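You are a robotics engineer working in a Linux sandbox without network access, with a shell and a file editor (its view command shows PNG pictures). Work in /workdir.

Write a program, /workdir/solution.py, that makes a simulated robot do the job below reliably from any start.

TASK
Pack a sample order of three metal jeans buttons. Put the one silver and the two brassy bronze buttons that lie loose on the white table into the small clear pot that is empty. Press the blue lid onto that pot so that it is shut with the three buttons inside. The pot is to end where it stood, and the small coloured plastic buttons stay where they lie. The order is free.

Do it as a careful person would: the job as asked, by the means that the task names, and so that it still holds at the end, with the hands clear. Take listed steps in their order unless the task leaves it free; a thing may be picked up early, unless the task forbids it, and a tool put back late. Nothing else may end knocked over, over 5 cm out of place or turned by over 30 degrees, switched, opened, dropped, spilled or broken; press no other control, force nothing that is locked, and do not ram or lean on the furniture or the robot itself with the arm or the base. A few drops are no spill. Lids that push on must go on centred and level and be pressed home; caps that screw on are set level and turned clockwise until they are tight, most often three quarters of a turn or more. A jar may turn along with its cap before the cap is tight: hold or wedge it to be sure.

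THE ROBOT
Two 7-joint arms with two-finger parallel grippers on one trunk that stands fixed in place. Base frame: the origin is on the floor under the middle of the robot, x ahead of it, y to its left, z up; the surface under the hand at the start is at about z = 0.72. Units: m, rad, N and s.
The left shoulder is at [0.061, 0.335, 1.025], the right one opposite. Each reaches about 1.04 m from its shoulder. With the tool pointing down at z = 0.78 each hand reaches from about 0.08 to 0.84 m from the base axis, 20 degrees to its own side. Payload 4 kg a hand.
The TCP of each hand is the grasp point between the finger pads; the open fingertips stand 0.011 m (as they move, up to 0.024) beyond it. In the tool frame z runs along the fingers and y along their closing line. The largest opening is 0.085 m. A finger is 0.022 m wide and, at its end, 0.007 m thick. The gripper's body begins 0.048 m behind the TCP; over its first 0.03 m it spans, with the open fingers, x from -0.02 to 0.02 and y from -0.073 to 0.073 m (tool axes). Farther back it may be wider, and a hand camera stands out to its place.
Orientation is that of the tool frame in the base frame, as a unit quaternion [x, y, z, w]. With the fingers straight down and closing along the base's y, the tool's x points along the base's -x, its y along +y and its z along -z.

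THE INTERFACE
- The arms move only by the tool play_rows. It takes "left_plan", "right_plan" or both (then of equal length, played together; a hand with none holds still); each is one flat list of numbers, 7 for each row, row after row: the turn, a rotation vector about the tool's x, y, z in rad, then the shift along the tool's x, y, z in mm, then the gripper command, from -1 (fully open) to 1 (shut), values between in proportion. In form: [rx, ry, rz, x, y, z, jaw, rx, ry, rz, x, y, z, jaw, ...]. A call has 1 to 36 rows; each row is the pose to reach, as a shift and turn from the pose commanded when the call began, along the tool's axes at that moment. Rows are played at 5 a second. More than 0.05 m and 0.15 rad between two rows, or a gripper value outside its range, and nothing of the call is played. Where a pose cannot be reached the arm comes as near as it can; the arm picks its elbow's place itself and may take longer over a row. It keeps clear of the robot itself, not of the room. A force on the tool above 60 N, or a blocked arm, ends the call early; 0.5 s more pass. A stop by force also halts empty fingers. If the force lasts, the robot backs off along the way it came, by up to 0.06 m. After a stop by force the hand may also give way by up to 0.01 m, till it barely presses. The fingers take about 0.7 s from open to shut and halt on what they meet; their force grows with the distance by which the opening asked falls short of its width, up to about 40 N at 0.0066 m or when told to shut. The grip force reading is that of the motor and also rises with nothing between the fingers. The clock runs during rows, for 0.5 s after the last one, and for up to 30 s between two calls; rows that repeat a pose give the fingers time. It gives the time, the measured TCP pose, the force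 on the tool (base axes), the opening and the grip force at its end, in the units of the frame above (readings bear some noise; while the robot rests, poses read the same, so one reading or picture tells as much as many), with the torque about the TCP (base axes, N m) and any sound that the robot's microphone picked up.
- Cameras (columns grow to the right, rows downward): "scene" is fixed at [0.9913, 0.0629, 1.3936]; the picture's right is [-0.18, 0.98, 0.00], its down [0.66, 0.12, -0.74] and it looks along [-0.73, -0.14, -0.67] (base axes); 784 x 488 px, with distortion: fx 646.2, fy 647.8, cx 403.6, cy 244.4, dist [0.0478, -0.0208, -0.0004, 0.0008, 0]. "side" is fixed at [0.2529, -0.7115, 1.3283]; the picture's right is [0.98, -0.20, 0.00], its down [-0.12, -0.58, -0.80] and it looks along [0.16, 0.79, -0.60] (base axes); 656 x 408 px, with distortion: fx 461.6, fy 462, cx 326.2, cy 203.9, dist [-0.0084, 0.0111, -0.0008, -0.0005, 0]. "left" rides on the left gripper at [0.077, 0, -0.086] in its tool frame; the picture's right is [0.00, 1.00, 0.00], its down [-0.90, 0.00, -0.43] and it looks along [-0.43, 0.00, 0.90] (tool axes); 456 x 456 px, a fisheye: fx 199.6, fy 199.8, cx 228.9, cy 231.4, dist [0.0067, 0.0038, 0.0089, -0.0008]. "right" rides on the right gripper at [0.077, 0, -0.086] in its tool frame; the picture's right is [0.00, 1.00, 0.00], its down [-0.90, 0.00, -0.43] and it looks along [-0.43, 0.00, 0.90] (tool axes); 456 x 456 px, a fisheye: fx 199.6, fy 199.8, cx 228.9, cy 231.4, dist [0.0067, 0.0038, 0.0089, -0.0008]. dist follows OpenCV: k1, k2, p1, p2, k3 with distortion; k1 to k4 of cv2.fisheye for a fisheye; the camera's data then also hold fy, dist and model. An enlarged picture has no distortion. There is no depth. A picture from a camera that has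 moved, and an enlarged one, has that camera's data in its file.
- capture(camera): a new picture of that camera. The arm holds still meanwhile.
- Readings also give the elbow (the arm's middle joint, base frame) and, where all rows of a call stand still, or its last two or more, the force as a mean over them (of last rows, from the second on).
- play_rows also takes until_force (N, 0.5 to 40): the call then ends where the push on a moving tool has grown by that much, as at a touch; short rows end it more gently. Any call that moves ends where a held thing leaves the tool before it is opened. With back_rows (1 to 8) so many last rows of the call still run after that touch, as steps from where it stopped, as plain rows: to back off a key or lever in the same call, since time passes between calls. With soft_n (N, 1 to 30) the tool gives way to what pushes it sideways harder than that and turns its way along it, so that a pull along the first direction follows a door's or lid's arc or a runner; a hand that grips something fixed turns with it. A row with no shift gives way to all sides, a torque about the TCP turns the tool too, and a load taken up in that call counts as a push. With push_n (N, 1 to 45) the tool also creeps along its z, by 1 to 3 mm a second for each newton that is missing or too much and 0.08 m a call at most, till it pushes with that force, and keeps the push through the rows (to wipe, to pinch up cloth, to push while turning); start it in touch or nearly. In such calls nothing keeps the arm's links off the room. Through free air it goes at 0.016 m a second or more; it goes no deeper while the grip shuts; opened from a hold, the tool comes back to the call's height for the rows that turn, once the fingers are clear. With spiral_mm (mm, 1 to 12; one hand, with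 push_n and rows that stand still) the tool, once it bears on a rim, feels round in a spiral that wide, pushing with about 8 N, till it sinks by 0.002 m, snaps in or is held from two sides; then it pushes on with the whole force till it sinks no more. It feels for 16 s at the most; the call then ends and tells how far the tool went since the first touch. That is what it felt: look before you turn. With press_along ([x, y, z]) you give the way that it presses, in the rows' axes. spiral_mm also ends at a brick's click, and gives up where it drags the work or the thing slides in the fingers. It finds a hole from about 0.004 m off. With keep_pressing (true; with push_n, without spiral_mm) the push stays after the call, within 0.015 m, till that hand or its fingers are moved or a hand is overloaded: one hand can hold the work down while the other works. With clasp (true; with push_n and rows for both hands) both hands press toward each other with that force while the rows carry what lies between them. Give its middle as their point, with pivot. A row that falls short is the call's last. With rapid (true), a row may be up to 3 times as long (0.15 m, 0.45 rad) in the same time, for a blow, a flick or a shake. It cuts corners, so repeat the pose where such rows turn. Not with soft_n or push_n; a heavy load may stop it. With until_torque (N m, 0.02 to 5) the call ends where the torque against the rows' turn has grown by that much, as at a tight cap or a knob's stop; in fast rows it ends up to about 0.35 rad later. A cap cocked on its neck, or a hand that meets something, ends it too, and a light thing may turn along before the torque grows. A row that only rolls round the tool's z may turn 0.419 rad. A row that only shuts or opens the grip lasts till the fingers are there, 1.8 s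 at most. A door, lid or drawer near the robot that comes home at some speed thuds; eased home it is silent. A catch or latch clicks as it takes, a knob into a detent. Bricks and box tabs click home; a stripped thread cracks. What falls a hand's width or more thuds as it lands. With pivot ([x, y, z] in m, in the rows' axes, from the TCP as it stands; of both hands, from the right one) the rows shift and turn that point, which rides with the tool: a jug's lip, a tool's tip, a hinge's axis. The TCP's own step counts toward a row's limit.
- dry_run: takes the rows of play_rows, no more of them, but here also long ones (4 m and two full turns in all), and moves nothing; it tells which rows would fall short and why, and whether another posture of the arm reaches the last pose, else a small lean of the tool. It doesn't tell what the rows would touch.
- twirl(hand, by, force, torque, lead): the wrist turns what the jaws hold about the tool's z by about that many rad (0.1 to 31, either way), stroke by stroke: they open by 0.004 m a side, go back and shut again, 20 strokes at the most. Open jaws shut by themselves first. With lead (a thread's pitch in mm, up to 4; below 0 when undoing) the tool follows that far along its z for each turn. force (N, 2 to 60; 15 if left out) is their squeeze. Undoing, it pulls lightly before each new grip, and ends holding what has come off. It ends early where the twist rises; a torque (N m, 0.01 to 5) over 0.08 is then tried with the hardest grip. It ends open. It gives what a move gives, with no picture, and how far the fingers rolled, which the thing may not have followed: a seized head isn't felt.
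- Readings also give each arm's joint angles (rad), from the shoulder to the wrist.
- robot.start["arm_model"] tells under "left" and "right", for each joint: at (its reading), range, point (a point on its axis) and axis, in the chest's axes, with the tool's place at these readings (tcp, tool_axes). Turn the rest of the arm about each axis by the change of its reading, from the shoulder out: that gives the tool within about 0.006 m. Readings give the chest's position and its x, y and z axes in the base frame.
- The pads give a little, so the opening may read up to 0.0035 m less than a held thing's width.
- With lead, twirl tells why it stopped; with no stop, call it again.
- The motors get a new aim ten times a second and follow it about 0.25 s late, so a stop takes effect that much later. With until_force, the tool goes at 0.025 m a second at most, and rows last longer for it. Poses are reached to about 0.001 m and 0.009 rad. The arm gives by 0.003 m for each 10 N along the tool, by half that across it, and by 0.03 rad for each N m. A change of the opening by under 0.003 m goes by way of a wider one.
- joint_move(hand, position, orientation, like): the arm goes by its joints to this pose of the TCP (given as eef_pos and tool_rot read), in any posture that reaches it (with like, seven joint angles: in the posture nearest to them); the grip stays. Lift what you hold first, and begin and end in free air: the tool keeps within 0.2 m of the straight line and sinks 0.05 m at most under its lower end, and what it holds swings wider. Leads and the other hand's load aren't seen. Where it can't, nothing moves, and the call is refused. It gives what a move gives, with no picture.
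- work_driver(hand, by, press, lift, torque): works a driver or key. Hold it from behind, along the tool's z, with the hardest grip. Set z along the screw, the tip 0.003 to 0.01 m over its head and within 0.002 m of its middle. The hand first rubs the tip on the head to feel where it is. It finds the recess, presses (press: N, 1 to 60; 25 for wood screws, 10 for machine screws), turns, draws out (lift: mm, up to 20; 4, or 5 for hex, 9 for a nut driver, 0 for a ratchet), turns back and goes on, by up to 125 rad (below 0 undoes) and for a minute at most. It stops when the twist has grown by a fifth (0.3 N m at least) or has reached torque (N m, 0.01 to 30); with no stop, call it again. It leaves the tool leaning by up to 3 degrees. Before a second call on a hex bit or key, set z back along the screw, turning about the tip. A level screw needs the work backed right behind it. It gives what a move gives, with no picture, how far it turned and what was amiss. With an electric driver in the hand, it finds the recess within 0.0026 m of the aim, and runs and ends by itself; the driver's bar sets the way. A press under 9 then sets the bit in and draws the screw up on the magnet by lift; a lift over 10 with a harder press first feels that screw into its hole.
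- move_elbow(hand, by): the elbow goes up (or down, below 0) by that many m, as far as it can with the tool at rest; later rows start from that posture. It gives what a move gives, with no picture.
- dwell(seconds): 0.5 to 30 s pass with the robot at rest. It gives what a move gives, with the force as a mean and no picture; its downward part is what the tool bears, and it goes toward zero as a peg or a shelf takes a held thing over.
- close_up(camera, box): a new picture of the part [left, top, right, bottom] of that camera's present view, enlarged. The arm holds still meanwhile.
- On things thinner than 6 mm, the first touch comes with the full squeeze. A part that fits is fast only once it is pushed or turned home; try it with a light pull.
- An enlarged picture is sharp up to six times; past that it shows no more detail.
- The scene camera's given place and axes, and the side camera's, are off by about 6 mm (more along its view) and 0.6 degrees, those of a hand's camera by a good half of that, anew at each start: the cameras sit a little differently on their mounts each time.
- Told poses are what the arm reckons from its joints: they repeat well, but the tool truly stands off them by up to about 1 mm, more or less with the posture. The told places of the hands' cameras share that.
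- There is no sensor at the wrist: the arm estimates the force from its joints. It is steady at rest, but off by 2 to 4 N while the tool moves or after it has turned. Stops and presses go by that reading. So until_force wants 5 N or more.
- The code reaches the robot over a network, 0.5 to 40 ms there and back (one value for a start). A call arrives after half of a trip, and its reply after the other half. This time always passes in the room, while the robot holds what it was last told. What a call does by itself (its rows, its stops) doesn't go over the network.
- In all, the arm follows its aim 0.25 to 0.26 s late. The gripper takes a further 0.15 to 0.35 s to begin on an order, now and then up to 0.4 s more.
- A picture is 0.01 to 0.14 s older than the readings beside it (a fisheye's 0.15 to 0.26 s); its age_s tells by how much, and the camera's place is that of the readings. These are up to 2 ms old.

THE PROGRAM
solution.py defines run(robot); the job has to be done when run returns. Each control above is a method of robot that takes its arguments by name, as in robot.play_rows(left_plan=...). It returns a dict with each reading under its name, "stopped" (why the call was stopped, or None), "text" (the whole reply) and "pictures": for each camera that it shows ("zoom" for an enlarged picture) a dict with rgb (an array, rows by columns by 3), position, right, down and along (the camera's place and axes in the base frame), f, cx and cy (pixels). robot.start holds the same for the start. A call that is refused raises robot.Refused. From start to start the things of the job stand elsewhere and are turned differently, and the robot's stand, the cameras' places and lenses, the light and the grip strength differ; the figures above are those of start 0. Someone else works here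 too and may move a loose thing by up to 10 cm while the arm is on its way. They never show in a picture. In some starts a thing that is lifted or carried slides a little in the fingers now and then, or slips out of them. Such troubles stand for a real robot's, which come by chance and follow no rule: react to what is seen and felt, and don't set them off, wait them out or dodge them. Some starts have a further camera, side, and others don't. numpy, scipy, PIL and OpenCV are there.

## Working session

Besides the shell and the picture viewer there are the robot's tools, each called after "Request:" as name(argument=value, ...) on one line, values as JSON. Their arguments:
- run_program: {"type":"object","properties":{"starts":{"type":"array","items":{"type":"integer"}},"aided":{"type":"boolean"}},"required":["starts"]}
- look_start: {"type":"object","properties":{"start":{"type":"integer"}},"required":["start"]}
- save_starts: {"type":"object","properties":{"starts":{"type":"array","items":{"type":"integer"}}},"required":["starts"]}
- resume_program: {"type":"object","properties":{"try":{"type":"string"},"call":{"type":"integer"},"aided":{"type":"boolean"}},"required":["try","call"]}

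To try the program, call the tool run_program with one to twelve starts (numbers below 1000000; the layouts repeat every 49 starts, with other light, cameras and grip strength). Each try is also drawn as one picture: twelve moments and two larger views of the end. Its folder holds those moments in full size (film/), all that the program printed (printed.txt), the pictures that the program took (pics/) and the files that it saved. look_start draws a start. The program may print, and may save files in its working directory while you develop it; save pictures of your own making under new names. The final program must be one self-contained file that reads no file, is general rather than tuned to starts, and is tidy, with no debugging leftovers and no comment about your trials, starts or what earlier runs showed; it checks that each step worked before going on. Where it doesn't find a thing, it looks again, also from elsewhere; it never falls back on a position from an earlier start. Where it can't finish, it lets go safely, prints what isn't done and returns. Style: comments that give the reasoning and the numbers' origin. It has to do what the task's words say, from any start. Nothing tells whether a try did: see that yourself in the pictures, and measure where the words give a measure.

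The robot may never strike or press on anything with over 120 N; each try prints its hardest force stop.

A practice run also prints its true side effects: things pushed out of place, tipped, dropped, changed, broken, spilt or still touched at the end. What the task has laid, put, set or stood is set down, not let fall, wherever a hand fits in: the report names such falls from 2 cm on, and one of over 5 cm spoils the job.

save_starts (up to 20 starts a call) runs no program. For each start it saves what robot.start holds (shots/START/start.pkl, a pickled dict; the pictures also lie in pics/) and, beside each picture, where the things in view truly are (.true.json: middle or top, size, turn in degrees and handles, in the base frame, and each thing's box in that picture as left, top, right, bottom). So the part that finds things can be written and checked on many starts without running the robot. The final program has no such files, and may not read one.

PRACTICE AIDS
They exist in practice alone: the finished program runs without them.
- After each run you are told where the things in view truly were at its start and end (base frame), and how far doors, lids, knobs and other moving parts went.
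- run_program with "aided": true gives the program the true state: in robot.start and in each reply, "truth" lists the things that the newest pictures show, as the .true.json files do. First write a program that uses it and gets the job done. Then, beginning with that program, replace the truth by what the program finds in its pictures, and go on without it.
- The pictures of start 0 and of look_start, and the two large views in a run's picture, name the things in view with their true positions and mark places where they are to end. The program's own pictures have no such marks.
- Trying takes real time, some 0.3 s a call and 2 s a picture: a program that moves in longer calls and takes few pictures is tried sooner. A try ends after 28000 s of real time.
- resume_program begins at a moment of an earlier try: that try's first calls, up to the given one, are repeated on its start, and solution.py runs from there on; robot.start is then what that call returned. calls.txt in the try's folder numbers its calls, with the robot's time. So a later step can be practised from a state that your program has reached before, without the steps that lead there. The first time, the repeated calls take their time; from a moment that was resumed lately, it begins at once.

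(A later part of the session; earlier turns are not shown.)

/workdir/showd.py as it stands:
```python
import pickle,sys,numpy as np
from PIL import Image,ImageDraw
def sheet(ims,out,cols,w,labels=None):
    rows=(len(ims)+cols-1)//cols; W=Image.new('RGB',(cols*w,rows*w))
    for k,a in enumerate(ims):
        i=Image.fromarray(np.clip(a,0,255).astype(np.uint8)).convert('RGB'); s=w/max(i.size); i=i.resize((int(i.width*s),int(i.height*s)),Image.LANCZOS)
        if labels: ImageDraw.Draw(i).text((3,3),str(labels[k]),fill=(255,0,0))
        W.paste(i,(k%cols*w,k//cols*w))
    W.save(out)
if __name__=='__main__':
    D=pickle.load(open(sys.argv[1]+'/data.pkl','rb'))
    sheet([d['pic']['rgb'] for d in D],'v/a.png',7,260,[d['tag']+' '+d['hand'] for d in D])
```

Request:
run_program(starts=[20,69,15,27,24,3])

```text
start 20: the program ran to its end; ended at 305 s after 216 calls; force stops 0; side effects: none; picture: runs/039_start20/film.png
truly, at the start (base frame, m): 20 mm jeans button middle [0.334, -0.088, 0.724], turned -140.0 degrees; stock pot middle [0.617, -0.294, 0.742], turned -147.0 degrees; 17 mm bronze jeans button middle [0.297, -0.051, 0.724], turned -112.0 degrees; 17 mm bronze jeans button middle [0.431, -0.259, 0.724], turned -177.0 degrees; pot lid middle [0.52, 0.15, 0.725], turned 90.0 degrees; folded cloth middle [0.588, -0.538, 0.722], its own corners [[0.712, -0.656, 0.721], [0.712, -0.413, 0.721], [0.646, -0.412, 0.722], [0.637, -0.664, 0.721]], 61% lying open; marker cap middle [0.665, 0.06, 0.73], turned 80.0 degrees; 17 mm jeans button middle [0.73, -0.569, 0.73], turned 29.0 degrees; 14 mm shank button middle [0.736, -0.556, 0.727], turned -129.0 degrees; 14 mm shank button middle [0.727, -0.604, 0.737], turned 13.0 degrees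; 20 mm copper jeans button middle [0.743, -0.587, 0.733], turned -21.0 degrees; packing slip middle [0.67, 0.145, 0.72], its own corners [[0.707, 0.093, 0.72], [0.707, 0.197, 0.72], [0.633, 0.197, 0.72], [0.633, 0.093, 0.72]], 100% lying open; 13 mm shank button middle [0.7, -0.21, 0.723], turned 140.0 degrees; 14 mm shank button middle [0.735, -0.621, 0.741], turned -64.0 degrees; 20 mm bronze jeans button middle [0.757, -0.564, 0.728], turned -31.0 degrees; 17 mm jeans button middle [0.737, -0.628, 0.737], turned -100.0 degrees
truly, at the end (base frame, m): 20 mm jeans button middle [0.334, -0.088, 0.724], turned -140.0 degrees; stock pot middle [0.619, -0.292, 0.742], turned -149.0 degrees; 17 mm bronze jeans button middle [0.297, -0.051, 0.724], turned -112.0 degrees; 17 mm bronze jeans button middle [0.431, -0.259, 0.724], turned -177.0 degrees; folded cloth middle [0.588, -0.538, 0.722], its own corners [[0.712, -0.656, 0.721], [0.712, -0.413, 0.721], [0.646, -0.412, 0.722], [0.637, -0.664, 0.721]], 61% lying open; pot lid middle [0.619, -0.292, 0.764], turned 121.0 degrees; big tub lid middle [0.305, -0.75, 0.725], turned 90.0 degrees
Setback: the lid is not between the hands
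Setback: the lid is not between the hands
Done: the three buttons are in the pot, the lid has snapped shut, and the pot is 1 mm from where it stood.

start 69: the program ran to its end; ended at 304 s after 216 calls; force stops 0; side effects: none; picture: runs/039_start69/film.png
truly, at the start (base frame, m): 20 mm jeans button middle [0.334, -0.088, 0.724], turned -140.0 degrees; stock pot middle [0.617, -0.294, 0.742], turned -147.0 degrees; 17 mm bronze jeans button middle [0.297, -0.051, 0.724], turned -112.0 degrees; 17 mm bronze jeans button middle [0.431, -0.259, 0.724], turned -177.0 degrees; folded cloth middle [0.588, -0.538, 0.722], its own corners [[0.712, -0.656, 0.721], [0.712, -0.413, 0.721], [0.646, -0.412, 0.722], [0.637, -0.664, 0.721]], 61% lying open; 14 mm shank button middle [0.736, -0.556, 0.727], turned -129.0 degrees; 17 mm jeans button middle [0.73, -0.569, 0.73], turned 29.0 degrees; 14 mm shank button middle [0.727, -0.604, 0.737], turned 13.0 degrees; pot lid middle [0.52, 0.15, 0.725], turned 90.0 degrees; 20 mm copper jeans button middle [0.743, -0.587, 0.733], turned -21.0 degrees; 20 mm bronze jeans button middle [0.757, -0.564, 0.728], turned -31.0 degrees; 14 mm shank button middle [0.735, -0.621, 0.741], turned -64.0 degrees; 17 mm jeans button middle [0.752, -0.577, 0.729], turned -68.0 degrees; 17 mm jeans button middle [0.729, -0.613, 0.728], turned 179.0 degrees; big button tub middle [0.786, -0.58, 0.764], turned 89.0 degrees; 17 mm jeans button middle [0.757, -0.595, 0.737], turned -38.0 degrees
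truly, at the end (base frame, m): 20 mm jeans button middle [0.334, -0.088, 0.724], turned -140.0 degrees; stock pot middle [0.616, -0.292, 0.742], turned -146.0 degrees; 17 mm bronze jeans button middle [0.297, -0.051, 0.724], turned -112.0 degrees; 17 mm bronze jeans button middle [0.431, -0.259, 0.724], turned -177.0 degrees; folded cloth middle [0.588, -0.538, 0.722], its own corners [[0.712, -0.656, 0.721], [0.712, -0.413, 0.721], [0.646, -0.412, 0.722], [0.637, -0.664, 0.721]], 61% lying open; pot lid middle [0.616, -0.292, 0.764], turned 124.0 degrees; big tub lid middle [0.305, -0.75, 0.725], turned 90.0 degrees
Setback: the lid is not between the hands
Setback: the lid is not between the hands
Done: the three buttons are in the pot, the lid has snapped shut, and the pot is 2 mm from where it stood.

start 15: the program ran to its end; ended at 298 s after 216 calls; force stops 0; side effects: none; picture: runs/039_start15/film.png
truly, at the start (base frame, m): 20 mm jeans button middle [0.437, -0.497, 0.724], turned -142.0 degrees; stock pot middle [0.637, -0.125, 0.742], turned -77.0 degrees; 17 mm bronze jeans button middle [0.336, -0.029, 0.724], turned 76.0 degrees; 17 mm bronze jeans button middle [0.317, -0.229, 0.724], turned -111.0 degrees; pot lid middle [0.52, 0.1, 0.725], turned 90.0 degrees; marker cap middle [0.665, 0.01, 0.73], turned 80.0 degrees; packing slip middle [0.67, 0.095, 0.72], its own corners [[0.707, 0.043, 0.72], [0.707, 0.147, 0.72], [0.633, 0.147, 0.72], [0.633, 0.043, 0.72]], 100% lying open; folded cloth middle [0.588, -0.588, 0.722], its own corners [[0.712, -0.706, 0.721], [0.712, -0.463, 0.721], [0.646, -0.462, 0.722], [0.637, -0.714, 0.721]], 61% lying open; marker pen middle [0.714, 0.003, 0.729], turned 80.0 degrees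; 13 mm shank button middle [0.7, -0.26, 0.723], turned 140.0 degrees; 14 mm shank button middle [0.79, -0.404, 0.723], turned 172.0 degrees; 14 mm shank button middle [0.736, -0.606, 0.727], turned -129.0 degrees; 17 mm jeans button middle [0.73, -0.619, 0.73], turned 29.0 degrees; 14 mm shank button middle [0.725, -0.637, 0.73], turned -75.0 degrees; 14 mm shank button middle [0.738, -0.623, 0.726], turned 162.0 degrees; 20 mm copper jeans button middle [0.743, -0.637, 0.733], turned -21.0 degrees
truly, at the end (base frame, m): 20 mm jeans button middle [0.437, -0.497, 0.724], turned -142.0 degrees; stock pot middle [0.638, -0.124, 0.742], turned -77.0 degrees; 17 mm bronze jeans button middle [0.336, -0.029, 0.724], turned 76.0 degrees; 17 mm bronze jeans button middle [0.317, -0.229, 0.724], turned -111.0 degrees; folded cloth middle [0.588, -0.588, 0.722], its own corners [[0.712, -0.706, 0.721], [0.712, -0.463, 0.721], [0.646, -0.462, 0.722], [0.637, -0.714, 0.721]], 61% lying open; big tub lid middle [0.305, -0.8, 0.725], turned 90.0 degrees
Setback: the lid is not between the hands
Setback: the lid is not between the hands
Done: the three buttons are in the pot, the lid has snapped shut, and the pot is 1 mm from where it stood.

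start 27: the program ran to its end; ended at 309 s after 216 calls; force stops 0; side effects: none; picture: runs/039_start27/film.png
truly, at the start (base frame, m): 20 mm jeans button middle [0.419, -0.149, 0.724], turned -161.0 degrees; stock pot middle [0.55, -0.272, 0.742], turned 38.0 degrees; 17 mm bronze jeans button middle [0.398, -0.258, 0.724], turned 154.0 degrees; 17 mm bronze jeans button middle [0.273, -0.067, 0.724], turned -162.0 degrees; folded cloth middle [0.588, -0.538, 0.722], its own corners [[0.712, -0.656, 0.721], [0.712, -0.413, 0.721], [0.646, -0.412, 0.722], [0.637, -0.664, 0.721]], 61% lying open; pot lid middle [0.52, 0.15, 0.725], turned 90.0 degrees; 14 mm shank button middle [0.736, -0.556, 0.727], turned -129.0 degrees; 17 mm jeans button middle [0.73, -0.569, 0.73], turned 29.0 degrees; 14 mm shank button middle [0.727, -0.604, 0.737], turned 13.0 degrees; 20 mm copper jeans button middle [0.743, -0.587, 0.733], turned -21.0 degrees; 14 mm shank button middle [0.735, -0.586, 0.728], turned 173.0 degrees; 14 mm shank button middle [0.733, -0.602, 0.731], turned -169.0 degrees; 20 mm bronze jeans button middle [0.757, -0.564, 0.728], turned -31.0 degrees; 14 mm shank button middle [0.735, -0.621, 0.741], turned -64.0 degrees; 17 mm jeans button middle [0.729, -0.613, 0.728], turned 179.0 degrees; 17 mm jeans button middle [0.752, -0.577, 0.729], turned -68.0 degrees
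truly, at the end (base frame, m): 20 mm jeans button middle [0.419, -0.149, 0.724], turned -161.0 degrees; stock pot middle [0.55, -0.27, 0.742], turned 39.0 degrees; 17 mm bronze jeans button middle [0.398, -0.258, 0.724], turned 154.0 degrees; 17 mm bronze jeans button middle [0.273, -0.067, 0.724], turned -162.0 degrees; pot lid middle [0.55, -0.27, 0.764], turned 129.0 degrees; folded cloth middle [0.588, -0.538, 0.722], its own corners [[0.712, -0.656, 0.721], [0.712, -0.413, 0.721], [0.646, -0.412, 0.722], [0.637, -0.664, 0.721]], 61% lying open; big tub lid middle [0.305, -0.75, 0.725], turned 90.0 degrees
Setback: the lid is not between the hands
Setback: the lid is not between the hands
Done: the three buttons are in the pot, the lid has snapped shut, and the pot is 1 mm from where it stood.

start 24: the program ran to its end; ended at 1080 s after 876 calls; force stops 0; side effects: none; picture: runs/039_start24/film.png
truly, at the start (base frame, m): 20 mm jeans button middle [0.431, -0.328, 0.724], turned -166.0 degrees; stock pot middle [0.624, -0.309, 0.742], turned -119.0 degrees; 17 mm bronze jeans button middle [0.376, 0.05, 0.724], turned 121.0 degrees; 17 mm bronze jeans button middle [0.306, -0.076, 0.724], turned 177.0 degrees; pot lid middle [0.52, 0.1, 0.725], turned 90.0 degrees; folded cloth middle [0.588, -0.588, 0.722], its own corners [[0.712, -0.706, 0.721], [0.712, -0.463, 0.721], [0.646, -0.462, 0.722], [0.637, -0.714, 0.721]], 61% lying open; 13 mm shank button middle [0.7, -0.26, 0.723], turned 140.0 degrees; marker cap middle [0.665, 0.01, 0.73], turned 80.0 degrees; packing slip middle [0.67, 0.095, 0.72], its own corners [[0.707, 0.043, 0.72], [0.707, 0.147, 0.72], [0.633, 0.147, 0.72], [0.633, 0.043, 0.72]], 100% lying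 open; 14 mm shank button middle [0.79, -0.404, 0.723], turned 172.0 degrees
truly, at the end (base frame, m): 20 mm jeans button middle [0.431, -0.328, 0.724], turned -166.0 degrees; stock pot middle [0.624, -0.309, 0.742], turned -119.0 degrees; 17 mm bronze jeans button middle [0.376, 0.05, 0.724], turned 121.0 degrees; 17 mm bronze jeans button middle [0.306, -0.076, 0.724], turned 177.0 degrees; pot lid middle [0.562, -0.271, 0.75], turned 57.0 degrees; folded cloth middle [0.588, -0.588, 0.722], its own corners [[0.712, -0.706, 0.721], [0.712, -0.463, 0.721], [0.646, -0.462, 0.722], [0.637, -0.714, 0.721]], 61% lying open; big tub lid middle [0.305, -0.8, 0.725], turned 90.0 degrees
Setback: the lid is not between the hands
Setback: the lid is not between the hands
Setback: the lid is not to be seen
Setback: the lid is not to be seen
Setback: the lid is not to be seen
Setback: the lid is not to be seen
Setback: the lid is not to be seen
Setback: the lid is not to be seen
Setback: the lid is not to be seen
Setback: the lid is not to be seen
Setback: the lid is not to be seen
Setback: the lid is not to be seen
Setback: the lid is not to be seen
Setback: the lid is not to be seen
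Setback: the lid is not to be seen
Setback: the lid is not to be seen
Setback: the lid is not to be seen
Setback: the lid is not to be seen
Setback: the lid is not to be seen
Setback: the lid is not to be seen
Setback: the lid is not to be seen
Not done: the three buttons are in the pot, but the lid is not pressed onto it.

start 3: the program ran to its end; ended at 938 s after 650 calls; force stops 0; side effects: none; picture: runs/039_start3/film.png
truly, at the start (base frame, m): 20 mm jeans button middle [0.301, -0.422, 0.724], turned -141.0 degrees; stock pot middle [0.54, -0.019, 0.742], turned 5.0 degrees; 17 mm bronze jeans button middle [0.361, 0.057, 0.724], turned -140.0 degrees; 17 mm bronze jeans button middle [0.298, 0.041, 0.724], turned 100.0 degrees; pot lid middle [0.52, 0.15, 0.725], turned 90.0 degrees; marker cap middle [0.665, 0.06, 0.73], turned 80.0 degrees; packing slip middle [0.67, 0.145, 0.72], its own corners [[0.707, 0.093, 0.72], [0.707, 0.197, 0.72], [0.633, 0.197, 0.72], [0.633, 0.093, 0.72]], 100% lying open; folded cloth middle [0.588, -0.538, 0.722], its own corners [[0.712, -0.656, 0.721], [0.712, -0.413, 0.721], [0.646, -0.412, 0.722], [0.637, -0.664, 0.721]], 61% lying open; 20 mm bronze jeans button middle [0.787, -0.036, 0.727], turned -150.0 degrees; marker pen middle [0.714, 0.053, 0.729], turned 80.0 degrees; 20 mm bronze jeans button middle [0.787, -0.014, 0.727], turned -98.0 degrees; sorting pot middle [0.805, -0.025, 0.742], turned 84.0 degrees; digital scale middle [0.865, -0.2, 0.729], turned 86.0 degrees
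truly, at the end (base frame, m): 20 mm jeans button middle [0.301, -0.422, 0.724], turned -141.0 degrees; stock pot middle [0.54, -0.019, 0.742], turned 6.0 degrees; 17 mm bronze jeans button middle [0.361, 0.057, 0.724], turned -140.0 degrees; 17 mm bronze jeans button middle [0.298, 0.041, 0.724], turned 100.0 degrees; folded cloth middle [0.588, -0.538, 0.722], its own corners [[0.712, -0.656, 0.721], [0.712, -0.413, 0.721], [0.646, -0.412, 0.722], [0.637, -0.664, 0.721]], 61% lying open; big tub lid middle [0.305, -0.75, 0.725], turned 90.0 degrees
Setback: the lid is not between the hands
Setback: the lid is not between the hands
Setback: a pose was out of reach
Setback: a pose was out of reach
Setback: a pose was out of reach
Setback: a pose was out of reach
Setback: a pose was out of reach
Setback: a pose was out of reach
Setback: a pose was out of reach
Setback: a pose was out of reach
Setback: a pose was out of reach
Setback: a pose was out of reach
Setback: a pose was out of reach
Setback: a pose was out of reach
Setback: a pose was out of reach
Setback: a pose was out of reach
Setback: a pose was out of reach
Setback: a pose was out of reach
Setback: a pose was out of reach
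Setback: a pose was out of reach
Setback: a pose was out of reach
Not done: the three buttons are in the pot, but the lid is not pressed onto it.
```

```bash
cd /workdir; sed -n 1,30p runs/039_start24/log.txt | cut -c1-220; echo ------; sed -n 1,45p runs/039_start3/log.txt | cut -c1-220
```

```text
MODE drop_70_10
calibrate left 1.0 [0.5204 0.0999 0.72  ]
calibrate right 0.9293 [0.5202 0.1007 0.72  ]
survey [[6.0, ([ 0.31 , -0.074])], [6.0, ([0.38 , 0.051])], [6.0, ([ 0.434, -0.326])], [0.8, ([0.642, 0.1  ])]]
pot right [[([ 0.6251, -0.3086]), -29.1, 1.0], [([ 0.6251, -0.3086]), -29.1, 1.0], [([ 0.6485, -0.3218]), -29.7, 0.4817]] 1.0
room [0.5203 0.0996 0.72  ] 0.1566 0.2108
lid [0.3 0.1 0.7] [-0.1  0.   0.1] [0.79 0.8 ]
lid [ 0.7 -0.4  0.3] [ 0.7 -0.1 -0.8] [0.7  0.71]
DROPPED
lid [ 3.8 -4.5 -1.9] [ 0.3  0.5 -0.7] [0.65 0.66 0.01 0.05]
SETBACK the lid is not between the hands
lid [ 5.6 -4.5 -0.5] [ 0.7  0.1 -0.3] [0.   0.07]
SETBACK the lid is not between the hands
pot right [[([ 0.6251, -0.3089]), -28.9, 0.6707], [([ 0.6448, -0.32  ]), -29.0, 0.6951], [([ 0.6251, -0.3089]), -28.9, 0.6707]] 0.6951
pot right [[([ 0.6252, -0.3088]), -28.9, 0.6707], [([ 0.6252, -0.3088]), -28.9, 0.6707], [([ 0.6447, -0.3198]), -29.2, 0.6159]] 0.6707
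pot right [[([ 0.6441, -0.3193]), -28.9, 0.5549], [([ 0.6486, -0.3218]), -29.0, 0.6098]] 0.6098
pot right [[([ 0.6485, -0.3218]), -29.0, 0.6341], [([ 0.6493, -0.3223]), -29.1, 0.5061]] 0.6341
packed []
survey [[6.0, ([ 0.434, -0.327])], [4.3, ([ 0.308, -0.076])], [4.0, ([0.377, 0.049])], [1.3, ([ 0.784, -0.086])], [1.0, ([ 0.228, -0.064])], [1.0, ([ 0.229, -0.014])], [1.0, ([ 0.502, -0.4  ])], [1.0, ([ 0.503, -0.342])]
SETBACK the lid is not to be seen
pot right [[([ 0.6481, -0.322 ]), -28.7, 0.7256], [([ 0.6543, -0.3256]), -29.0, 0.5366], [([ 0.6245, -0.309 ]), -28.9, 0.6646], [([ 0.6475, -0.3392]), -28.4, 0.5427]] 0.7256
pot right [[([ 0.6246, -0.3088]), -29.0, 0.7073], [([ 0.654 , -0.3254]), -29.5, 0.4695], [([ 0.6246, -0.3088]), -29.0, 0.7134], [([ 0.5889, -0.2826]), -42.0, 0.2805]] 0.7134
packed []
survey [[6.0, ([0.378, 0.052])], [5.3, ([ 0.308, -0.073])], [5.0, ([ 0.436, -0.325])], [1.0, ([0.458, 0.135])], [1.0, ([ 0.452, -0.113])], [1.0, ([ 0.452, -0.17 ])], [0.8, ([0.687, 0.062])], [0.6, ([0.648, 0.009])]]
SETBACK the lid is not to be seen
pot right [[([ 0.6494, -0.3231]), -33.2, 0.4207], [([ 0.6514, -0.3232]), -29.2, 0.6098], [([ 0.6252, -0.3086]), -29.0, 0.6585]] 0.6585
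pot right [[([ 0.6252, -0.3085]), -28.9, 0.6341], [([ 0.6469, -0.3207]), -29.7, 0.6707], [([ 0.6252, -0.3085]), -28.9, 0.628]] 0.6707
pot right [[([ 0.6252, -0.3085]), -28.9, 0.6707], [([ 0.6252, -0.3085]), -28.9, 0.6707], [([ 0.6433, -0.3185]), -29.1, 0.5427]] 0.6707
packed []
survey [[6.0, ([ 0.435, -0.327])], [5.1, ([ 0.308, -0.074])], [5.0, ([0.377, 0.05 ])], [1.0, ([ 0.431, -0.222])], [1.0, ([ 0.431, -0.278])], [0.8, ([0.643, 0.058])], [0.8, ([0.643, 0.08 ])], [0.8, ([0.686, 0.061])], [0.6
------
MODE drop_35_20
calibrate left 0.9946 [0.52   0.1503 0.72  ]
calibrate right 1.0 [0.5205 0.15   0.72  ]
survey [[6.3, ([0.302, 0.041])], [6.0, ([0.365, 0.058])], [4.0, ([ 0.305, -0.419])], [1.0, ([0.335, 0.406])], [1.0, ([0.431, 0.183])], [1.0, ([ 0.421, -0.117])], [1.0, ([ 0.425, -0.387])], [0.8, ([0.642, 0.106])], [0.8, 
pot right [[([ 0.5407, -0.019 ]), 5.9, 1.0], [([ 0.5407, -0.019 ]), 5.9, 0.9939], [([ 0.5421, -0.0322]), 5.8, 0.8049]] 1.0
room [0.5199 0.15   0.72  ] 0.1876 0.0005
slid 180.1876 0.06 [0.4599 0.1499 0.72  ]
room [0.4558 0.1491 0.72  ] -0.0178 0.0273
lid [-0.6 -0.   0.3] [-0.   0.1  0.3] [0.82 0.82]
lid [ 0.9 -0.9 -0.5] [ 0.5 -0.   0.1] [0.71 0.71]
DROPPED
lid [-3.5 -0.4 21. ] [ 0.2 -2.4  2.2] [0.68 0.68 0.01 0.04]
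SETBACK the lid is not between the hands
lid [-4.4  8.2  4.3] [-1.3 -1.2  0.9] [0.   0.04]
SETBACK the lid is not between the hands
pot right [[([ 0.5404, -0.0191]), 5.9, 0.7378], [([ 0.5404, -0.0191]), 5.9, 0.7378]] 0.7378
pot right [[([ 0.5267, -0.107 ]), -2.8, 0.5305], [([ 0.5276, -0.1066]), -2.9, 0.378], [([ 0.501 , -0.1072]), -3.5, 0.4878], [([ 0.5185, -0.1073]), -3.3, 0.5549]] 0.5549
packed []
survey [[5.0, ([ 0.304, -0.418])], [4.0, ([0.301, 0.041])], [4.0, ([0.362, 0.057])], [1.4, ([ 0.782, -0.035])], [1.0, ([ 0.231, -0.067])], [1.0, ([ 0.501, -0.344])], [1.0, ([ 0.224, -0.318])], [1.0, ([ 0.225, -0.266])], 
loose lid [ 0.4672 -0.0027  0.7465] [ -6.8619 -27.1114  10.0253] [1.0, 0.9946, 1.0]
room [ 0.4672 -0.0027  0.7465] 12.5521 0.0133
unreachable 5.8654
SETBACK a pose was out of reach
pot right [[([ 0.5403, -0.0187]), 6.0, 0.689], [([ 0.5403, -0.0187]), 6.0, 0.6829]] 0.689
pot right [[([ 0.5404, -0.0187]), 6.0, 0.6646], [([ 0.5404, -0.0186]), 6.0, 0.6646]] 0.6646
packed []
loose lid [ 0.4677 -0.0026  0.7469] [ -6.6349 -26.8547  10.3956] [0.9891, 0.9891, 1.0]
room [ 0.4677 -0.0026  0.7469] 12.8567 0.0124
unreachable 6.0048
SETBACK a pose was out of reach
pot right [[([ 0.5411, -0.0186]), 5.8, 0.7317], [([ 0.5411, -0.0186]), 5.8, 0.7317], [([ 0.5531, -0.0252]), -14.1, 0.3049]] 0.7317
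pot right [[([ 0.5379, -0.1022]), -4.6, 0.6037], [([ 0.5326, -0.1012]), -2.2, 0.5549], [([ 0.5172, -0.1006]), -1.9, 0.5854], [([ 0.5049, -0.1002]), -3.0, 0.4939]] 0.6037
packed []
loose lid [ 0.4679 -0.0026  0.747 ] [ -6.6302 -26.8812  10.4019] [0.9891, 0.9891, 1.0]
room [ 0.4679 -0.0026  0.747 ] 12.8659 0.0129
unreachable 5.8113
SETBACK a pose was out of reach
pot right [[([ 0.5404, -0.0189]), 5.8, 0.7378], [([ 0.5404, -0.0189]), 5.8, 0.7378], [([ 0.5643, -0.0198]), -3.4, 0.4207]] 0.7378
pot right [[([ 0.5405, -0.0186]), 5.9, 0.7378], [([ 0.5405, -0.0186]), 5.9, 0.7378]] 0.7378
packed []
loose lid [ 0.4679 -0.0027  0.7468] [ -6.6277 -26.8803  10.3866] [0.9891, 0.9946, 1.0]
room [ 0.4679 -0.0027  0.7468] 12.8489 0.0122
unreachable 5.835
SETBACK a pose was out of reach
pot right [[([ 0.5402, -0.0188]), 5.9, 0.7378], [([ 0.5403, -0.0187]), 5.9, 0.7378]] 0.7378
```

View /workdir/runs/039_start24/film.png

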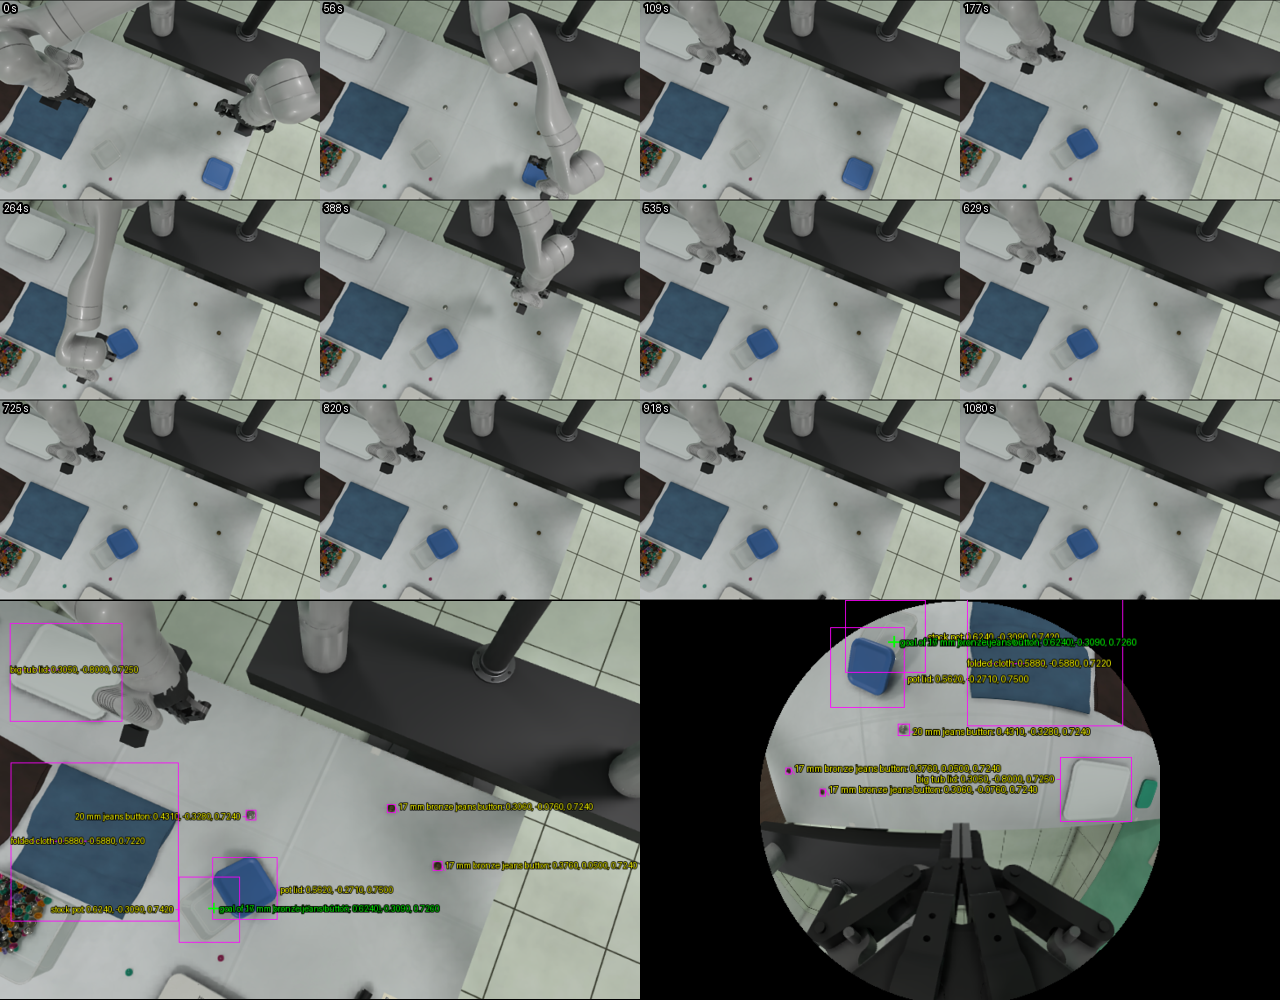

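View /workdir/runs/039_start3/film.png

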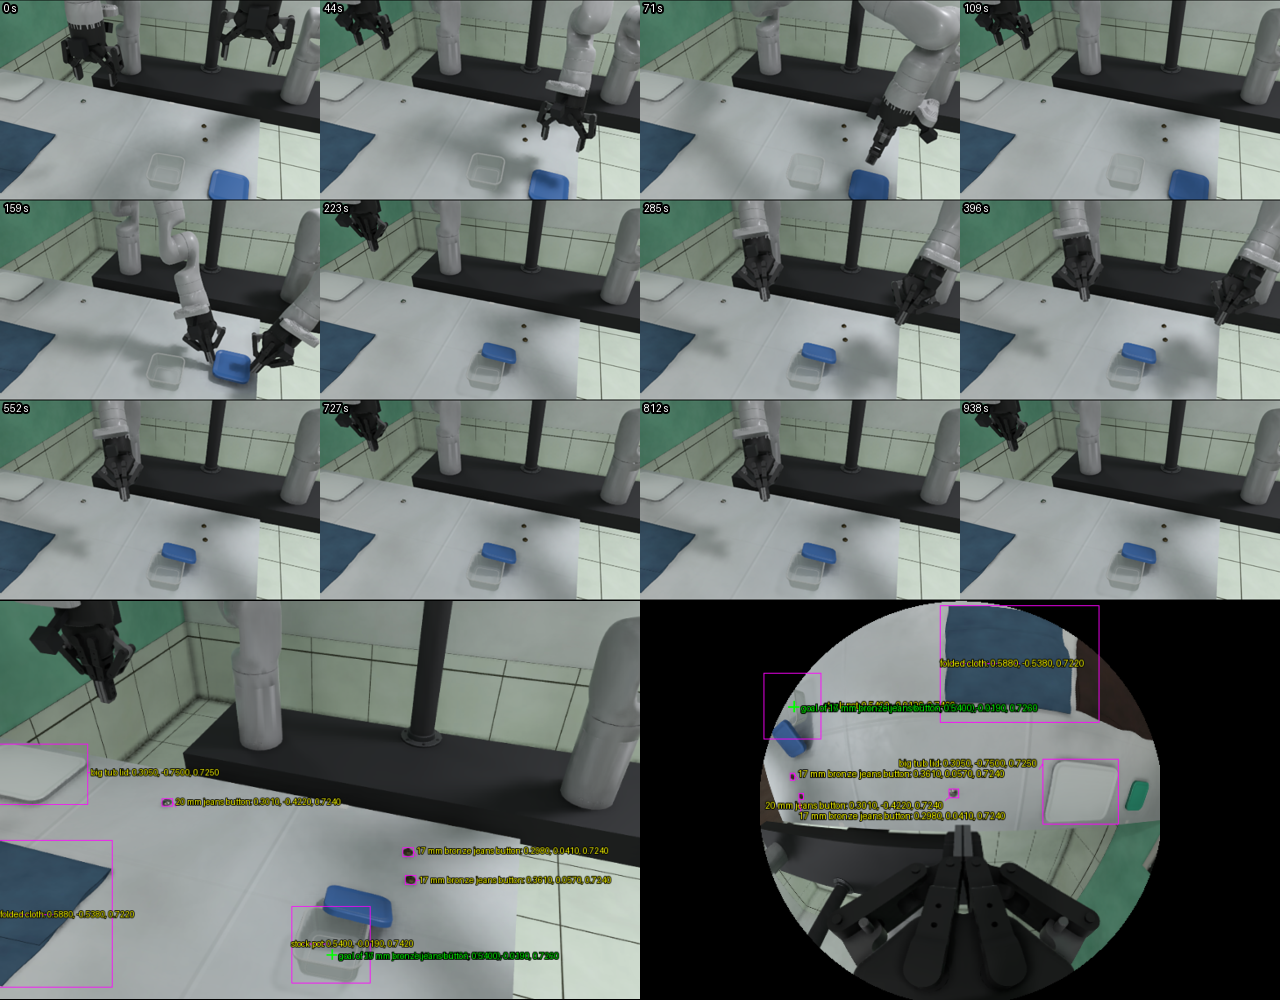

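```bash
cd /workdir && sed -n 1,125p src/e_find.py; ls runs/039_start24/pics | sed -n 55,110p | tr '\n' ' '; cat dv.py | head -40
```

```text
# ---------------------------------------------------------------- searching the table
Button = namedtuple("Button", "p kind tipped")      # tipped: it lies on its side


def ground(middle, half, cell, height):
    """A level grid of points around the middle; the first index runs along x."""
    half = np.broadcast_to(half, 2)
    x, y = np.meshgrid(*[m + np.arange(-h, h, cell) for m, h in zip(middle, half)], indexing="ij")
    return np.stack([x, y, np.full_like(x, height)], -1)


def cell_size(grid):
    return grid[1, 0, 0] - grid[0, 0, 0]


def on_table(grid, index):
    """The point of the table under an index into the grid, which need not be whole."""
    return np.r_[grid[0, 0, :2] + np.asarray(index) * cell_size(grid), TABLE]


def from_above(view, grid):
    """The picture laid onto the grid; NaN where it shows nothing, or only at over 60 degrees from the vertical."""
    position, axes = view.frame()
    rays = grid - position
    rays /= np.linalg.norm(rays, axis=-1, keepdims=True)
    image = view.sample(view.project(grid))
    image[(rays[..., 2] > -0.5) | (rays @ axes[:, 2] < 0.5)] = np.nan
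    return image


def table_colour(image):
    """The white table's colour in this picture: it is the commonest bright thing."""
    colours = image[np.isfinite(image[..., 0])]
    if len(colours) == 0:
        return np.full(3, 255.0)
    return np.median(colours[colours[:, 1] >= np.percentile(colours[:, 1], 60)], 0)


def relative(image):
    """Against the table's colour, as logs of ratios: the tone, and the tint (real part red, imaginary part blue).

    So a camera's brightness and colour cast drop out, and -0.2 means a fifth darker than the table."""
    red, green, blue = np.moveaxis(np.log(image + 4) - np.log(table_colour(image) + 4), -1, 0)
    return green, red - green + 1j * (blue - green)


def metal(tints, slack=0.0):
    """Silver mirrors the grey room. Bronze has a little more red than green, and -0.45 of blue; amber plastic -2."""
    tint = np.median(tints.real) + 1j * np.median(tints.imag)
    if abs(tint) < 0.16 + slack:
        return "silver"
    if -0.9 < tint.imag < -0.2 + slack and -0.05 - slack < tint.real < -0.7 * tint.imag + slack:
        return "bronze"
    return None


def blobs(mask):
    """The indices of each connected patch."""
    labels, _ = ndimage.label(mask)
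    return [np.argwhere(labels[box] == k + 1) + [s.start for s in box]
            for k, box in enumerate(ndimage.find_objects(labels))]


def on_ring(image, middle, radius):
    """The image on a circle, which is given in cells; NaN outside the image."""
    angles = np.linspace(0, 2 * np.pi, 24, endpoint=False)
    at = [middle[0] + radius * np.cos(angles), middle[1] + radius * np.sin(angles)]
    return ndimage.map_coordinates(image, at, order=0, cval=np.nan)


def edge_field(tone, faint):
    """Edges as complex numbers, squared so that light-to-dark and dark-to-light count alike.

    A step of `faint` per cell counts half, and none counts more than 1."""
    slope = np.nan_to_num(ndimage.sobel(tone, 0) + 1j * ndimage.sobel(tone, 1)) / 8
    return slope ** 2 / (abs(slope) ** 2 + faint ** 2)


def match(field, cells, normals):
    """For each place, how well the edges follow an outline that is centred there: 1 at best."""
    reach = abs(cells).max()
    template = np.zeros((2 * reach + 1,) * 2, complex)
    np.add.at(template, tuple(cells.T + reach), normals ** 2 / len(cells))
    return sum(cv2.filter2D(part(field).astype(np.float32), -1, part(template).astype(np.float32),
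                            borderType=cv2.BORDER_CONSTANT) for part in (np.real, np.imag))


def spots(tone, cell):
    """Where something under 0.03 m is a fifth darker than the table around it, and that table's tone."""
    tone = np.nan_to_num(tone, nan=-3.0)
    # A median keeps the edges of shadows and of big things. OpenCV wants bytes for one this wide.
    levels = np.clip(tone * 64 + 200, 0, 255).astype(np.uint8)
    around = (cv2.medianBlur(levels, int(0.04 / cell) | 1) - 200.0) / 64
    return ndimage.binary_closing((tone - around < -0.2) & (around > -0.9), iterations=round(0.003 / cell)), around


def lid_candidates(view, grid):
    """Blue patches of the lid's size and shape, as (weight, pose). The grid is at half the lid's height."""
    image = from_above(view, grid)
    red, green, blue = np.moveaxis(np.nan_to_num(image / table_colour(image)), -1, 0)
    # Even in its highlights the lid has a fifth less red than blue.
    mask = ndimage.binary_opening((red < 0.8 * blue) & (blue > 0.2) & ~other_hue(red, green, blue), iterations=2)
    found = []
    for cells in blobs(ndimage.binary_fill_holes(mask)):
        middle, sides, degrees = cv2.minAreaRect(grid[tuple(cells.T)][:, :2].astype(np.float32))
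        area = len(cells) * cell_size(grid) ** 2
        # Rounded corners leave out 4 % of the square; a slanted view adds up to 0.01 m of the lid's side.
        miss = max(abs(np.array(sides) - 0.102)) / 0.02 + abs(area / 0.01 - 1) / 0.3
        if miss < 1.5:
            foot = np.r_[middle, grid[0, 0, 2] - LID_HEIGHT / 2]
            found.append((1.6 - miss, Pose(foot, turn(quarter(np.radians(degrees))))))
    return found


def pot_candidates(view, grid):
    """Places where faint edges line up to all four sides of a rim, as (weight, pose). The grid is at its height."""
    cell = cell_size(grid)
    tone, tint = relative(from_above(view, grid))
    # A clear pot leaves the table's colour nearly as it is, unlike the lid, the paper or the floor.
    clear = ndimage.binary_erosion((tone > -0.7) & (ndimage.uniform_filter(np.nan_to_num(abs(tint)), 3) < 0.09))
    field = ndimage.gaussian_filter(edge_field(tone, 0.007) * clear, 0.001 / cell)
    angles, rims = np.radians(np.arange(-45, 45, 4)), []        # half a step moves a corner by about one cell
    for angle in angles:
090_zoom.json 090_zoom.png 096_left.json 096_left.png 098_zoom.json 098_zoom.png 105_zoom.json 105_zoom.png 106_zoom.json 106_zoom.png 111_zoom.json 111_zoom.png 112_zoom.json 112_zoom.png 122_zoom.json 122_zoom.png 123_zoom.json 123_zoom.png 124_zoom.json 124_zoom.png 125_zoom.json 125_zoom.png 126_zoom.json 126_zoom.png 127_zoom.json 127_zoom.png 137_zoom.json 137_zoom.png 138_right.json 138_right.png 139_zoom.json 139_zoom.png 142_zoom.json 142_zoom.png 143_right.json 143_right.png 144_zoom.json 144_zoom.png 150_left.json 150_left.png 152_left.json 152_left.png 155_left.json 155_left.png 159_left.json 159_left.png 163_right.json 163_right.png 167_right.json 167_right.png 170_right.json 170_right.png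 172_scene.json 172_scene.png 173_side.json 173_side.png import pickle,glob,sys,time,numpy as np
from showd import sheet
def load(parts):
    g={}
    exec(compile(''.join(open('src/'+p+'.py').read() for p in parts),'sol','exec'),g); return g
def sets():
    for f in sorted(glob.glob('runs/01[34]_start*/data.pkl'),key=lambda f:int(f.split('start')[1].split('/')[0])):
        yield int(f.split('start')[1].split('/')[0]),pickle.load(open(f,'rb'))
def tru(d,n):
    return [t for t in d['truth'] if t['name']==n]
def pic(d):
    from scipy.spatial.transform import Rotation as Rot
    p=dict(d['pic']); p['position']=d['tool'][0]+Rot.from_quat(d['tool'][1]).apply([0.077,0,-0.086]); return p
```

```bash
cd /workdir && cat src/a_base.py; sed -n 165,200p runs/039_start3/calls.txt | cut -c1-250
```

```text
"""Pack three metal jeans buttons into the empty clear pot and press the blue lid onto it.

1. Each hand's camera looks at the lid from six sides, which tells how the camera sits on its mount.
2. Pictures of the whole table show the empty pot and the loose buttons.
3. A hand takes each button by its shank and sets it down in the pot. A look into the pot counts them.
4. The lid is wider than a hand opens, so both hands carry it between them and hook it over the rim.
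5. One hand presses on it till it snaps home.

Each step is checked by sight or touch and raises Trouble if it has not worked. The robot then sets down what it
holds, looks again and goes on from what it sees. Units are m, rad and N. The robot's figures are those of its
description; the sizes and colours of the things are measured on them. Where they lie is always taken from pictures.
"""
import copy
import itertools
from collections import Counter, namedtuple

import cv2
import numpy as np
from scipy import ndimage
from scipy.spatial.transform import Rotation as Rot

# ---------------------------------------------------------------- the robot
EZ = np.array([0.0, 0.0, 1.0])
TABLE = 0.72                                # as told; a hand feels for it before it grips
SIDE = {"left": 1, "right": -1}
OTHER = {"left": "right", "right": "left"}
SHOULDER = {h: np.array([0.061, 0.335 * s, 1.025]) for h, s in SIDE.items()}
WRIST = np.array([0.0, 0.0, -0.31])         # the wrist's centre in the tool frame, from the arm model
REACH = (0.25, 0.695)                       # shoulder to wrist; the elbow's stops are at 0.235 and 0.735
CAMERA = np.array([0.077, 0.0, -0.086])     # a hand's camera in the tool frame
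CAMERA_AXES = np.array([[0.0, -0.903, -0.43], [1.0, 0.0, 0.0], [0.0, -0.43, 0.903]])    # columns: right, down, along
MAX_OPENING = 0.085
TIP = 0.0237                                # the fingertips beyond the TCP, nearly shut
TIP_HALF = (0.011, 0.0042)                  # half the width and half the thickness of the shut fingers' end
# Fingers down and camera away from the robot: the last joint is then near the middle of its range.
FORWARD = Rot.from_quat([1.0, 0.0, 0.0, 0.0])
POSTURE = [0.0, 0.4, -0.3, 1.5, 0.1, 1.3, -0.3]     # elbow up; the readings are mirrored, so it serves both arms
PARK = {h: np.array([0.36, 0.44 * s, 0.98]) for h, s in SIDE.items()}       # outside its own shoulder, and high

Pose = namedtuple("Pose", "p R")


class Trouble(Exception):
    """A step did not work out."""


def unit(v):
    return v / np.linalg.norm(v)


def apart(a, b):
    """The distance between two points, seen from above."""
    return np.linalg.norm((a - b)[:2])


def turn(angle):
    """A rotation about the vertical."""
    return Rot.from_rotvec([0.0, 0.0, angle])


def quarter(angle):
    """The same heading of a square, within 45 degrees of zero."""
    return (angle + np.pi / 4) % (np.pi / 2) - np.pi / 4


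def half_turn(angle):
    """The same heading of a pair of fingers, within 90 degrees of zero."""
    return 2 * quarter(angle / 2)


def heading(R):
    x = R.apply([1.0, 0.0, 0.0])
    return np.arctan2(x[1], x[0])


def slant(R):
    """The angle between a frame's z and the vertical."""
    return np.arccos(min(1.0, abs(R.apply(EZ)[2])))


def chain(a, b):
    """Pose b, given in the frame a, in a's parent frame."""
    return Pose(a.p + a.R.apply(b.p), a.R * b.R)


def inverse(a):
    return Pose(-a.R.inv().apply(a.p), a.R.inv())


def raised(pose, by):
    return Pose(pose.p + by * EZ, pose.R)


def at_height(pose, height):
    return Pose(np.r_[pose.p[:2], height], pose.R)


def short_of(target, distance, height):
    """A pose that far before the target, along the target's x, at that height."""
    return at_height(Pose(target.p - target.R.apply([distance, 0.0, 0.0]), target.R), height)


def between(a, b, step, step_turn=0.12):
    """Poses from a (left out) to b, no farther apart than the steps; they start and end gently."""
    rotvec = (a.R.inv() * b.R).as_rotvec()
    n = max(np.linalg.norm(b.p - a.p) / step, np.linalg.norm(rotvec) / step_turn)
    n = max(1, int(np.ceil(n * 1.25)))
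    s = np.arange(1, n + 1) / n
    s = s - 0.25 * np.sin(2 * np.pi * s) / (2 * np.pi)      # steepest in the middle, by the 1.25 above
    return [Pose(a.p + (b.p - a.p) * k, a.R * Rot.from_rotvec(rotvec * k)) for k in s]


def stretch(hand, pose):
    """The distance from the shoulder to the wrist's centre at this pose of the tool."""
    return np.linalg.norm(pose.p + pose.R.apply(WRIST) - SHOULDER[hand])


def leaned(hand, pose, pivot):
    """The pose, leaned about the pivot toward the shoulder or away from it by just as much as the reach needs."""
    axis = unit(np.cross(EZ, SHOULDER[hand] - pivot)) * (1 if stretch(hand, pose) > REACH[0] else -1)
    for degrees in range(46):
        lean = Rot.from_rotvec(axis * np.radians(degrees))
        result = Pose(pivot + lean.apply(pose.p - pivot), lean * pose.R)
        if REACH[0] <= stretch(hand, result) <= REACH[1]:
            break
    return result


def upright(hand, tips, yaw):
    """The fingertips at this point and the camera on the side of that heading, as upright as the reach allows."""
    return leaned(hand, Pose(tips + TIP * EZ, turn(yaw) * FORWARD), tips)


def bearing(hand, point):
    """The heading from the shoulder to a point. A hand that faces this way leans about its closing line."""
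    x, y, _ = point - SHOULDER[hand]
    return np.arctan2(y, x)


def handier(*points):
    """The hand that works at all these points with the least lean, else the nearer one."""
    def effort(hand):
        return sum(slant(upright(hand, p, 0.0).R) + 0.01 * np.linalg.norm(p - SHOULDER[hand]) for p in points)

    return min(SIDE, key=effort)


class Arms:
    """Moves in base coordinates. Rows count from the commanded pose, so that pose is kept here.

    A `step` is the way per row, at five rows a second; a row may go 0.05 m and 0.15 rad at most."""

    def __init__(self, robot):
        self.robot = robot
        self.reply = robot.start
        self.aim = {h: self.measured(h) for h in SIDE}
        self.jaw = {h: -1.0 for h in SIDE}
        self.sounds = []

    def measured(self, hand):
        return Pose(np.array(self.reply[hand + "_eef_pos"]), Rot.from_quat(self.reply[hand + "_tool_rot"]))

    def opening(self, hand):
        return self.reply[hand + "_opening"]

    def set_opening(self, hand, width):
        """The opening that the next rows ask for."""
        self.jaw[hand] = float(np.clip(1 - 2 * width / MAX_OPENING, -1, 1))

    def rows(self, plans):
        args = {}
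        for hand, poses in plans.items():
            steps = [chain(inverse(self.aim[hand]), pose) for pose in poses]
            args[hand + "_plan"] = [float(x) for s in steps for x in (*s.R.as_rotvec(), *s.p * 1000, self.jaw[hand])]
        return args

    def reachable(self, plans):
        return "fall short" not in self.robot.dry_run(**self.rows(plans))["text"]

    def play(self, plans, **options):
        """Plays poses for one hand or both, 36 to a call. Returns True if an asked-for touch ended them."""
        count = len(next(iter(plans.values())))
        for first in range(0, count, 36):
            part = {h: poses[first:first + 36] for h, poses in plans.items()}
            self.reply = self.robot.play_rows(**self.rows(part), **options)
            if self.reply.get("heard"):
                self.sounds.append(str(self.reply["heard"]))
            stopped = self.reply["stopped"]
            if stopped or "out of reach" in self.reply["text"]:
                self.aim.update({h: self.measured(h) for h in part})
                if stopped and "as was asked" in stopped:
                    return True
                raise Trouble(stopped or "a pose was out of reach")
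            self.aim.update({h: poses[-1] for h, poses in part.items()})
        return False

    def move(self, targets, step=0.045, hold=0):
        """Straight lines to the targets (by hand), then `hold` rows at rest."""
        plans = {h: between(self.aim[h], pose, step) for h, pose in targets.items()}
        count = max(len(poses) for poses in plans.values()) + hold
        self.play({h: poses + [poses[-1]] * (count - len(poses)) for h, poses in plans.items()})

    def path(self, hand, stops, step=0.045, hold=0, **options):
        """Straight lines through the stops, then `hold` rows at rest."""
        poses = [q for a, b in zip([self.aim[hand], *stops], stops) for q in between(a, b, step)]
        return self.play({hand: poses + poses[-1:] * hold}, **options)

    def travel(self, hand, pose, hold=0):
        """To a pose, by way of a height where the fingers clear the tallest thing on the table, a tub of 0.09 m."""
        start = self.aim[hand]
        if apart(pose.p, start.p) < 0.02 and (start.R.inv() * pose.R).magnitude() < 0.3:
            self.path(hand, [pose], hold=hold)
            return
        up, over = (at_height(p, max(p.p[2], TABLE + 0.14)) for p in (start, pose))
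        if self.reachable({hand: [up, *between(up, over, 0.15, 0.6)]}):
            self.path(hand, [up, over, pose], hold=hold)
        else:                               # the straight line passes too near the shoulder
            self.rise([hand])
            self.swing(hand, raised(over, 0.04))
            self.path(hand, [pose], hold=hold)

    def grip(self, hand, width):
        self.set_opening(hand, width)
        self.play({hand: [self.aim[hand]] * 3})

    def take_stock(self, hand):
        """At rest in free air: counts the next moves from the measured place, which cancels the arm's shortfall."""
        self.aim[hand] = Pose(self.measured(hand).p, self.aim[hand].R)

    def lower(self, hand, pose):
        """Slowly down to a pose. Returns True if something is in the way; 7 N is clear of the reading's 4 N error."""
        return self.path(hand, [pose], step=0.006, until_force=7)

    def feel(self, hand, pose):
        """Down to a pose where the fingers should touch, and up to 0.01 m beyond it, since the arm gives.

        Returns how far above the pose they touched, or None. Rows of 1 mm keep the overshoot to 3 N."""
        touched = (self.path(hand, [raised(pose, 0.003)], step=0.006, until_force=8)
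                   or self.path(hand, [raised(pose, -0.01)], step=0.001, until_force=6))
        return self.measured(hand).p[2] - pose.p[2] if touched else None

    def rise(self, hands):
        """High enough for a swing, in which the tool may sink by 0.05 m."""
        self.move({h: at_height(self.aim[h], max(self.aim[h].p[2], TABLE + 0.16)) for h in hands})

    def swing(self, hand, pose):
        """By the joints, into the standard posture. This also makes the kept aim exact again."""
        try:
            self.reply = self.robot.joint_move(hand=hand, position=pose.p.tolist(),
                                               orientation=pose.R.as_quat().tolist(), like=POSTURE)
        except self.robot.Refused:
            self.path(hand, [pose])
            return
        arrived = np.linalg.norm(self.measured(hand).p - pose.p) < 0.003
        self.aim[hand] = pose if arrived else self.measured(hand)
        if not arrived:
            raise Trouble(self.reply["stopped"] or "the arm did not arrive")

    def park(self, hand):
        """Out of the other arm's way."""
        if np.linalg.norm(self.aim[hand].p - PARK[hand]) < 1e-6:
            return
        if self.aim[hand].p[2] < TABLE + 0.16:
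            try:
                self.rise([hand])
            except Trouble:                 # at a joint's stop; the swing gets it out of that, if it is above the pots
                if self.aim[hand].p[2] < TABLE + 0.1:
                    raise
        self.swing(hand, Pose(PARK[hand], FORWARD))
165 234.7 s close_up
166 234.7 s dry_run
167 237.0 s play_rows
168 237.1 s close_up
169 238.2 s play_rows
170 243.6 s joint_move
171 243.7 s dry_run
172 247.8 s play_rows
173 248.5 s play_rows
174 254.3 s joint_move
175 258.8 s joint_move
176 258.8 s dry_run
177 262.7 s play_rows
178 262.8 s close_up
179 262.9 s capture
180 263.1 s close_up
181 263.4 s dry_run
182 265.5 s play_rows
183 265.5 s capture
184 266.7 s play_rows
185 266.7 s close_up
186 266.8 s dry_run
187 268.9 s play_rows
188 268.9 s close_up
189 269.0 s dry_run
190 271.7 s play_rows
191 271.8 s close_up
192 271.8 s dry_run
193 274.1 s play_rows
194 274.1 s close_up
195 275.3 s play_rows
196 280.7 s joint_move
197 280.7 s dry_run
198 284.8 s play_rows
199 285.5 s play_rows
200 291.3 s joint_move
```

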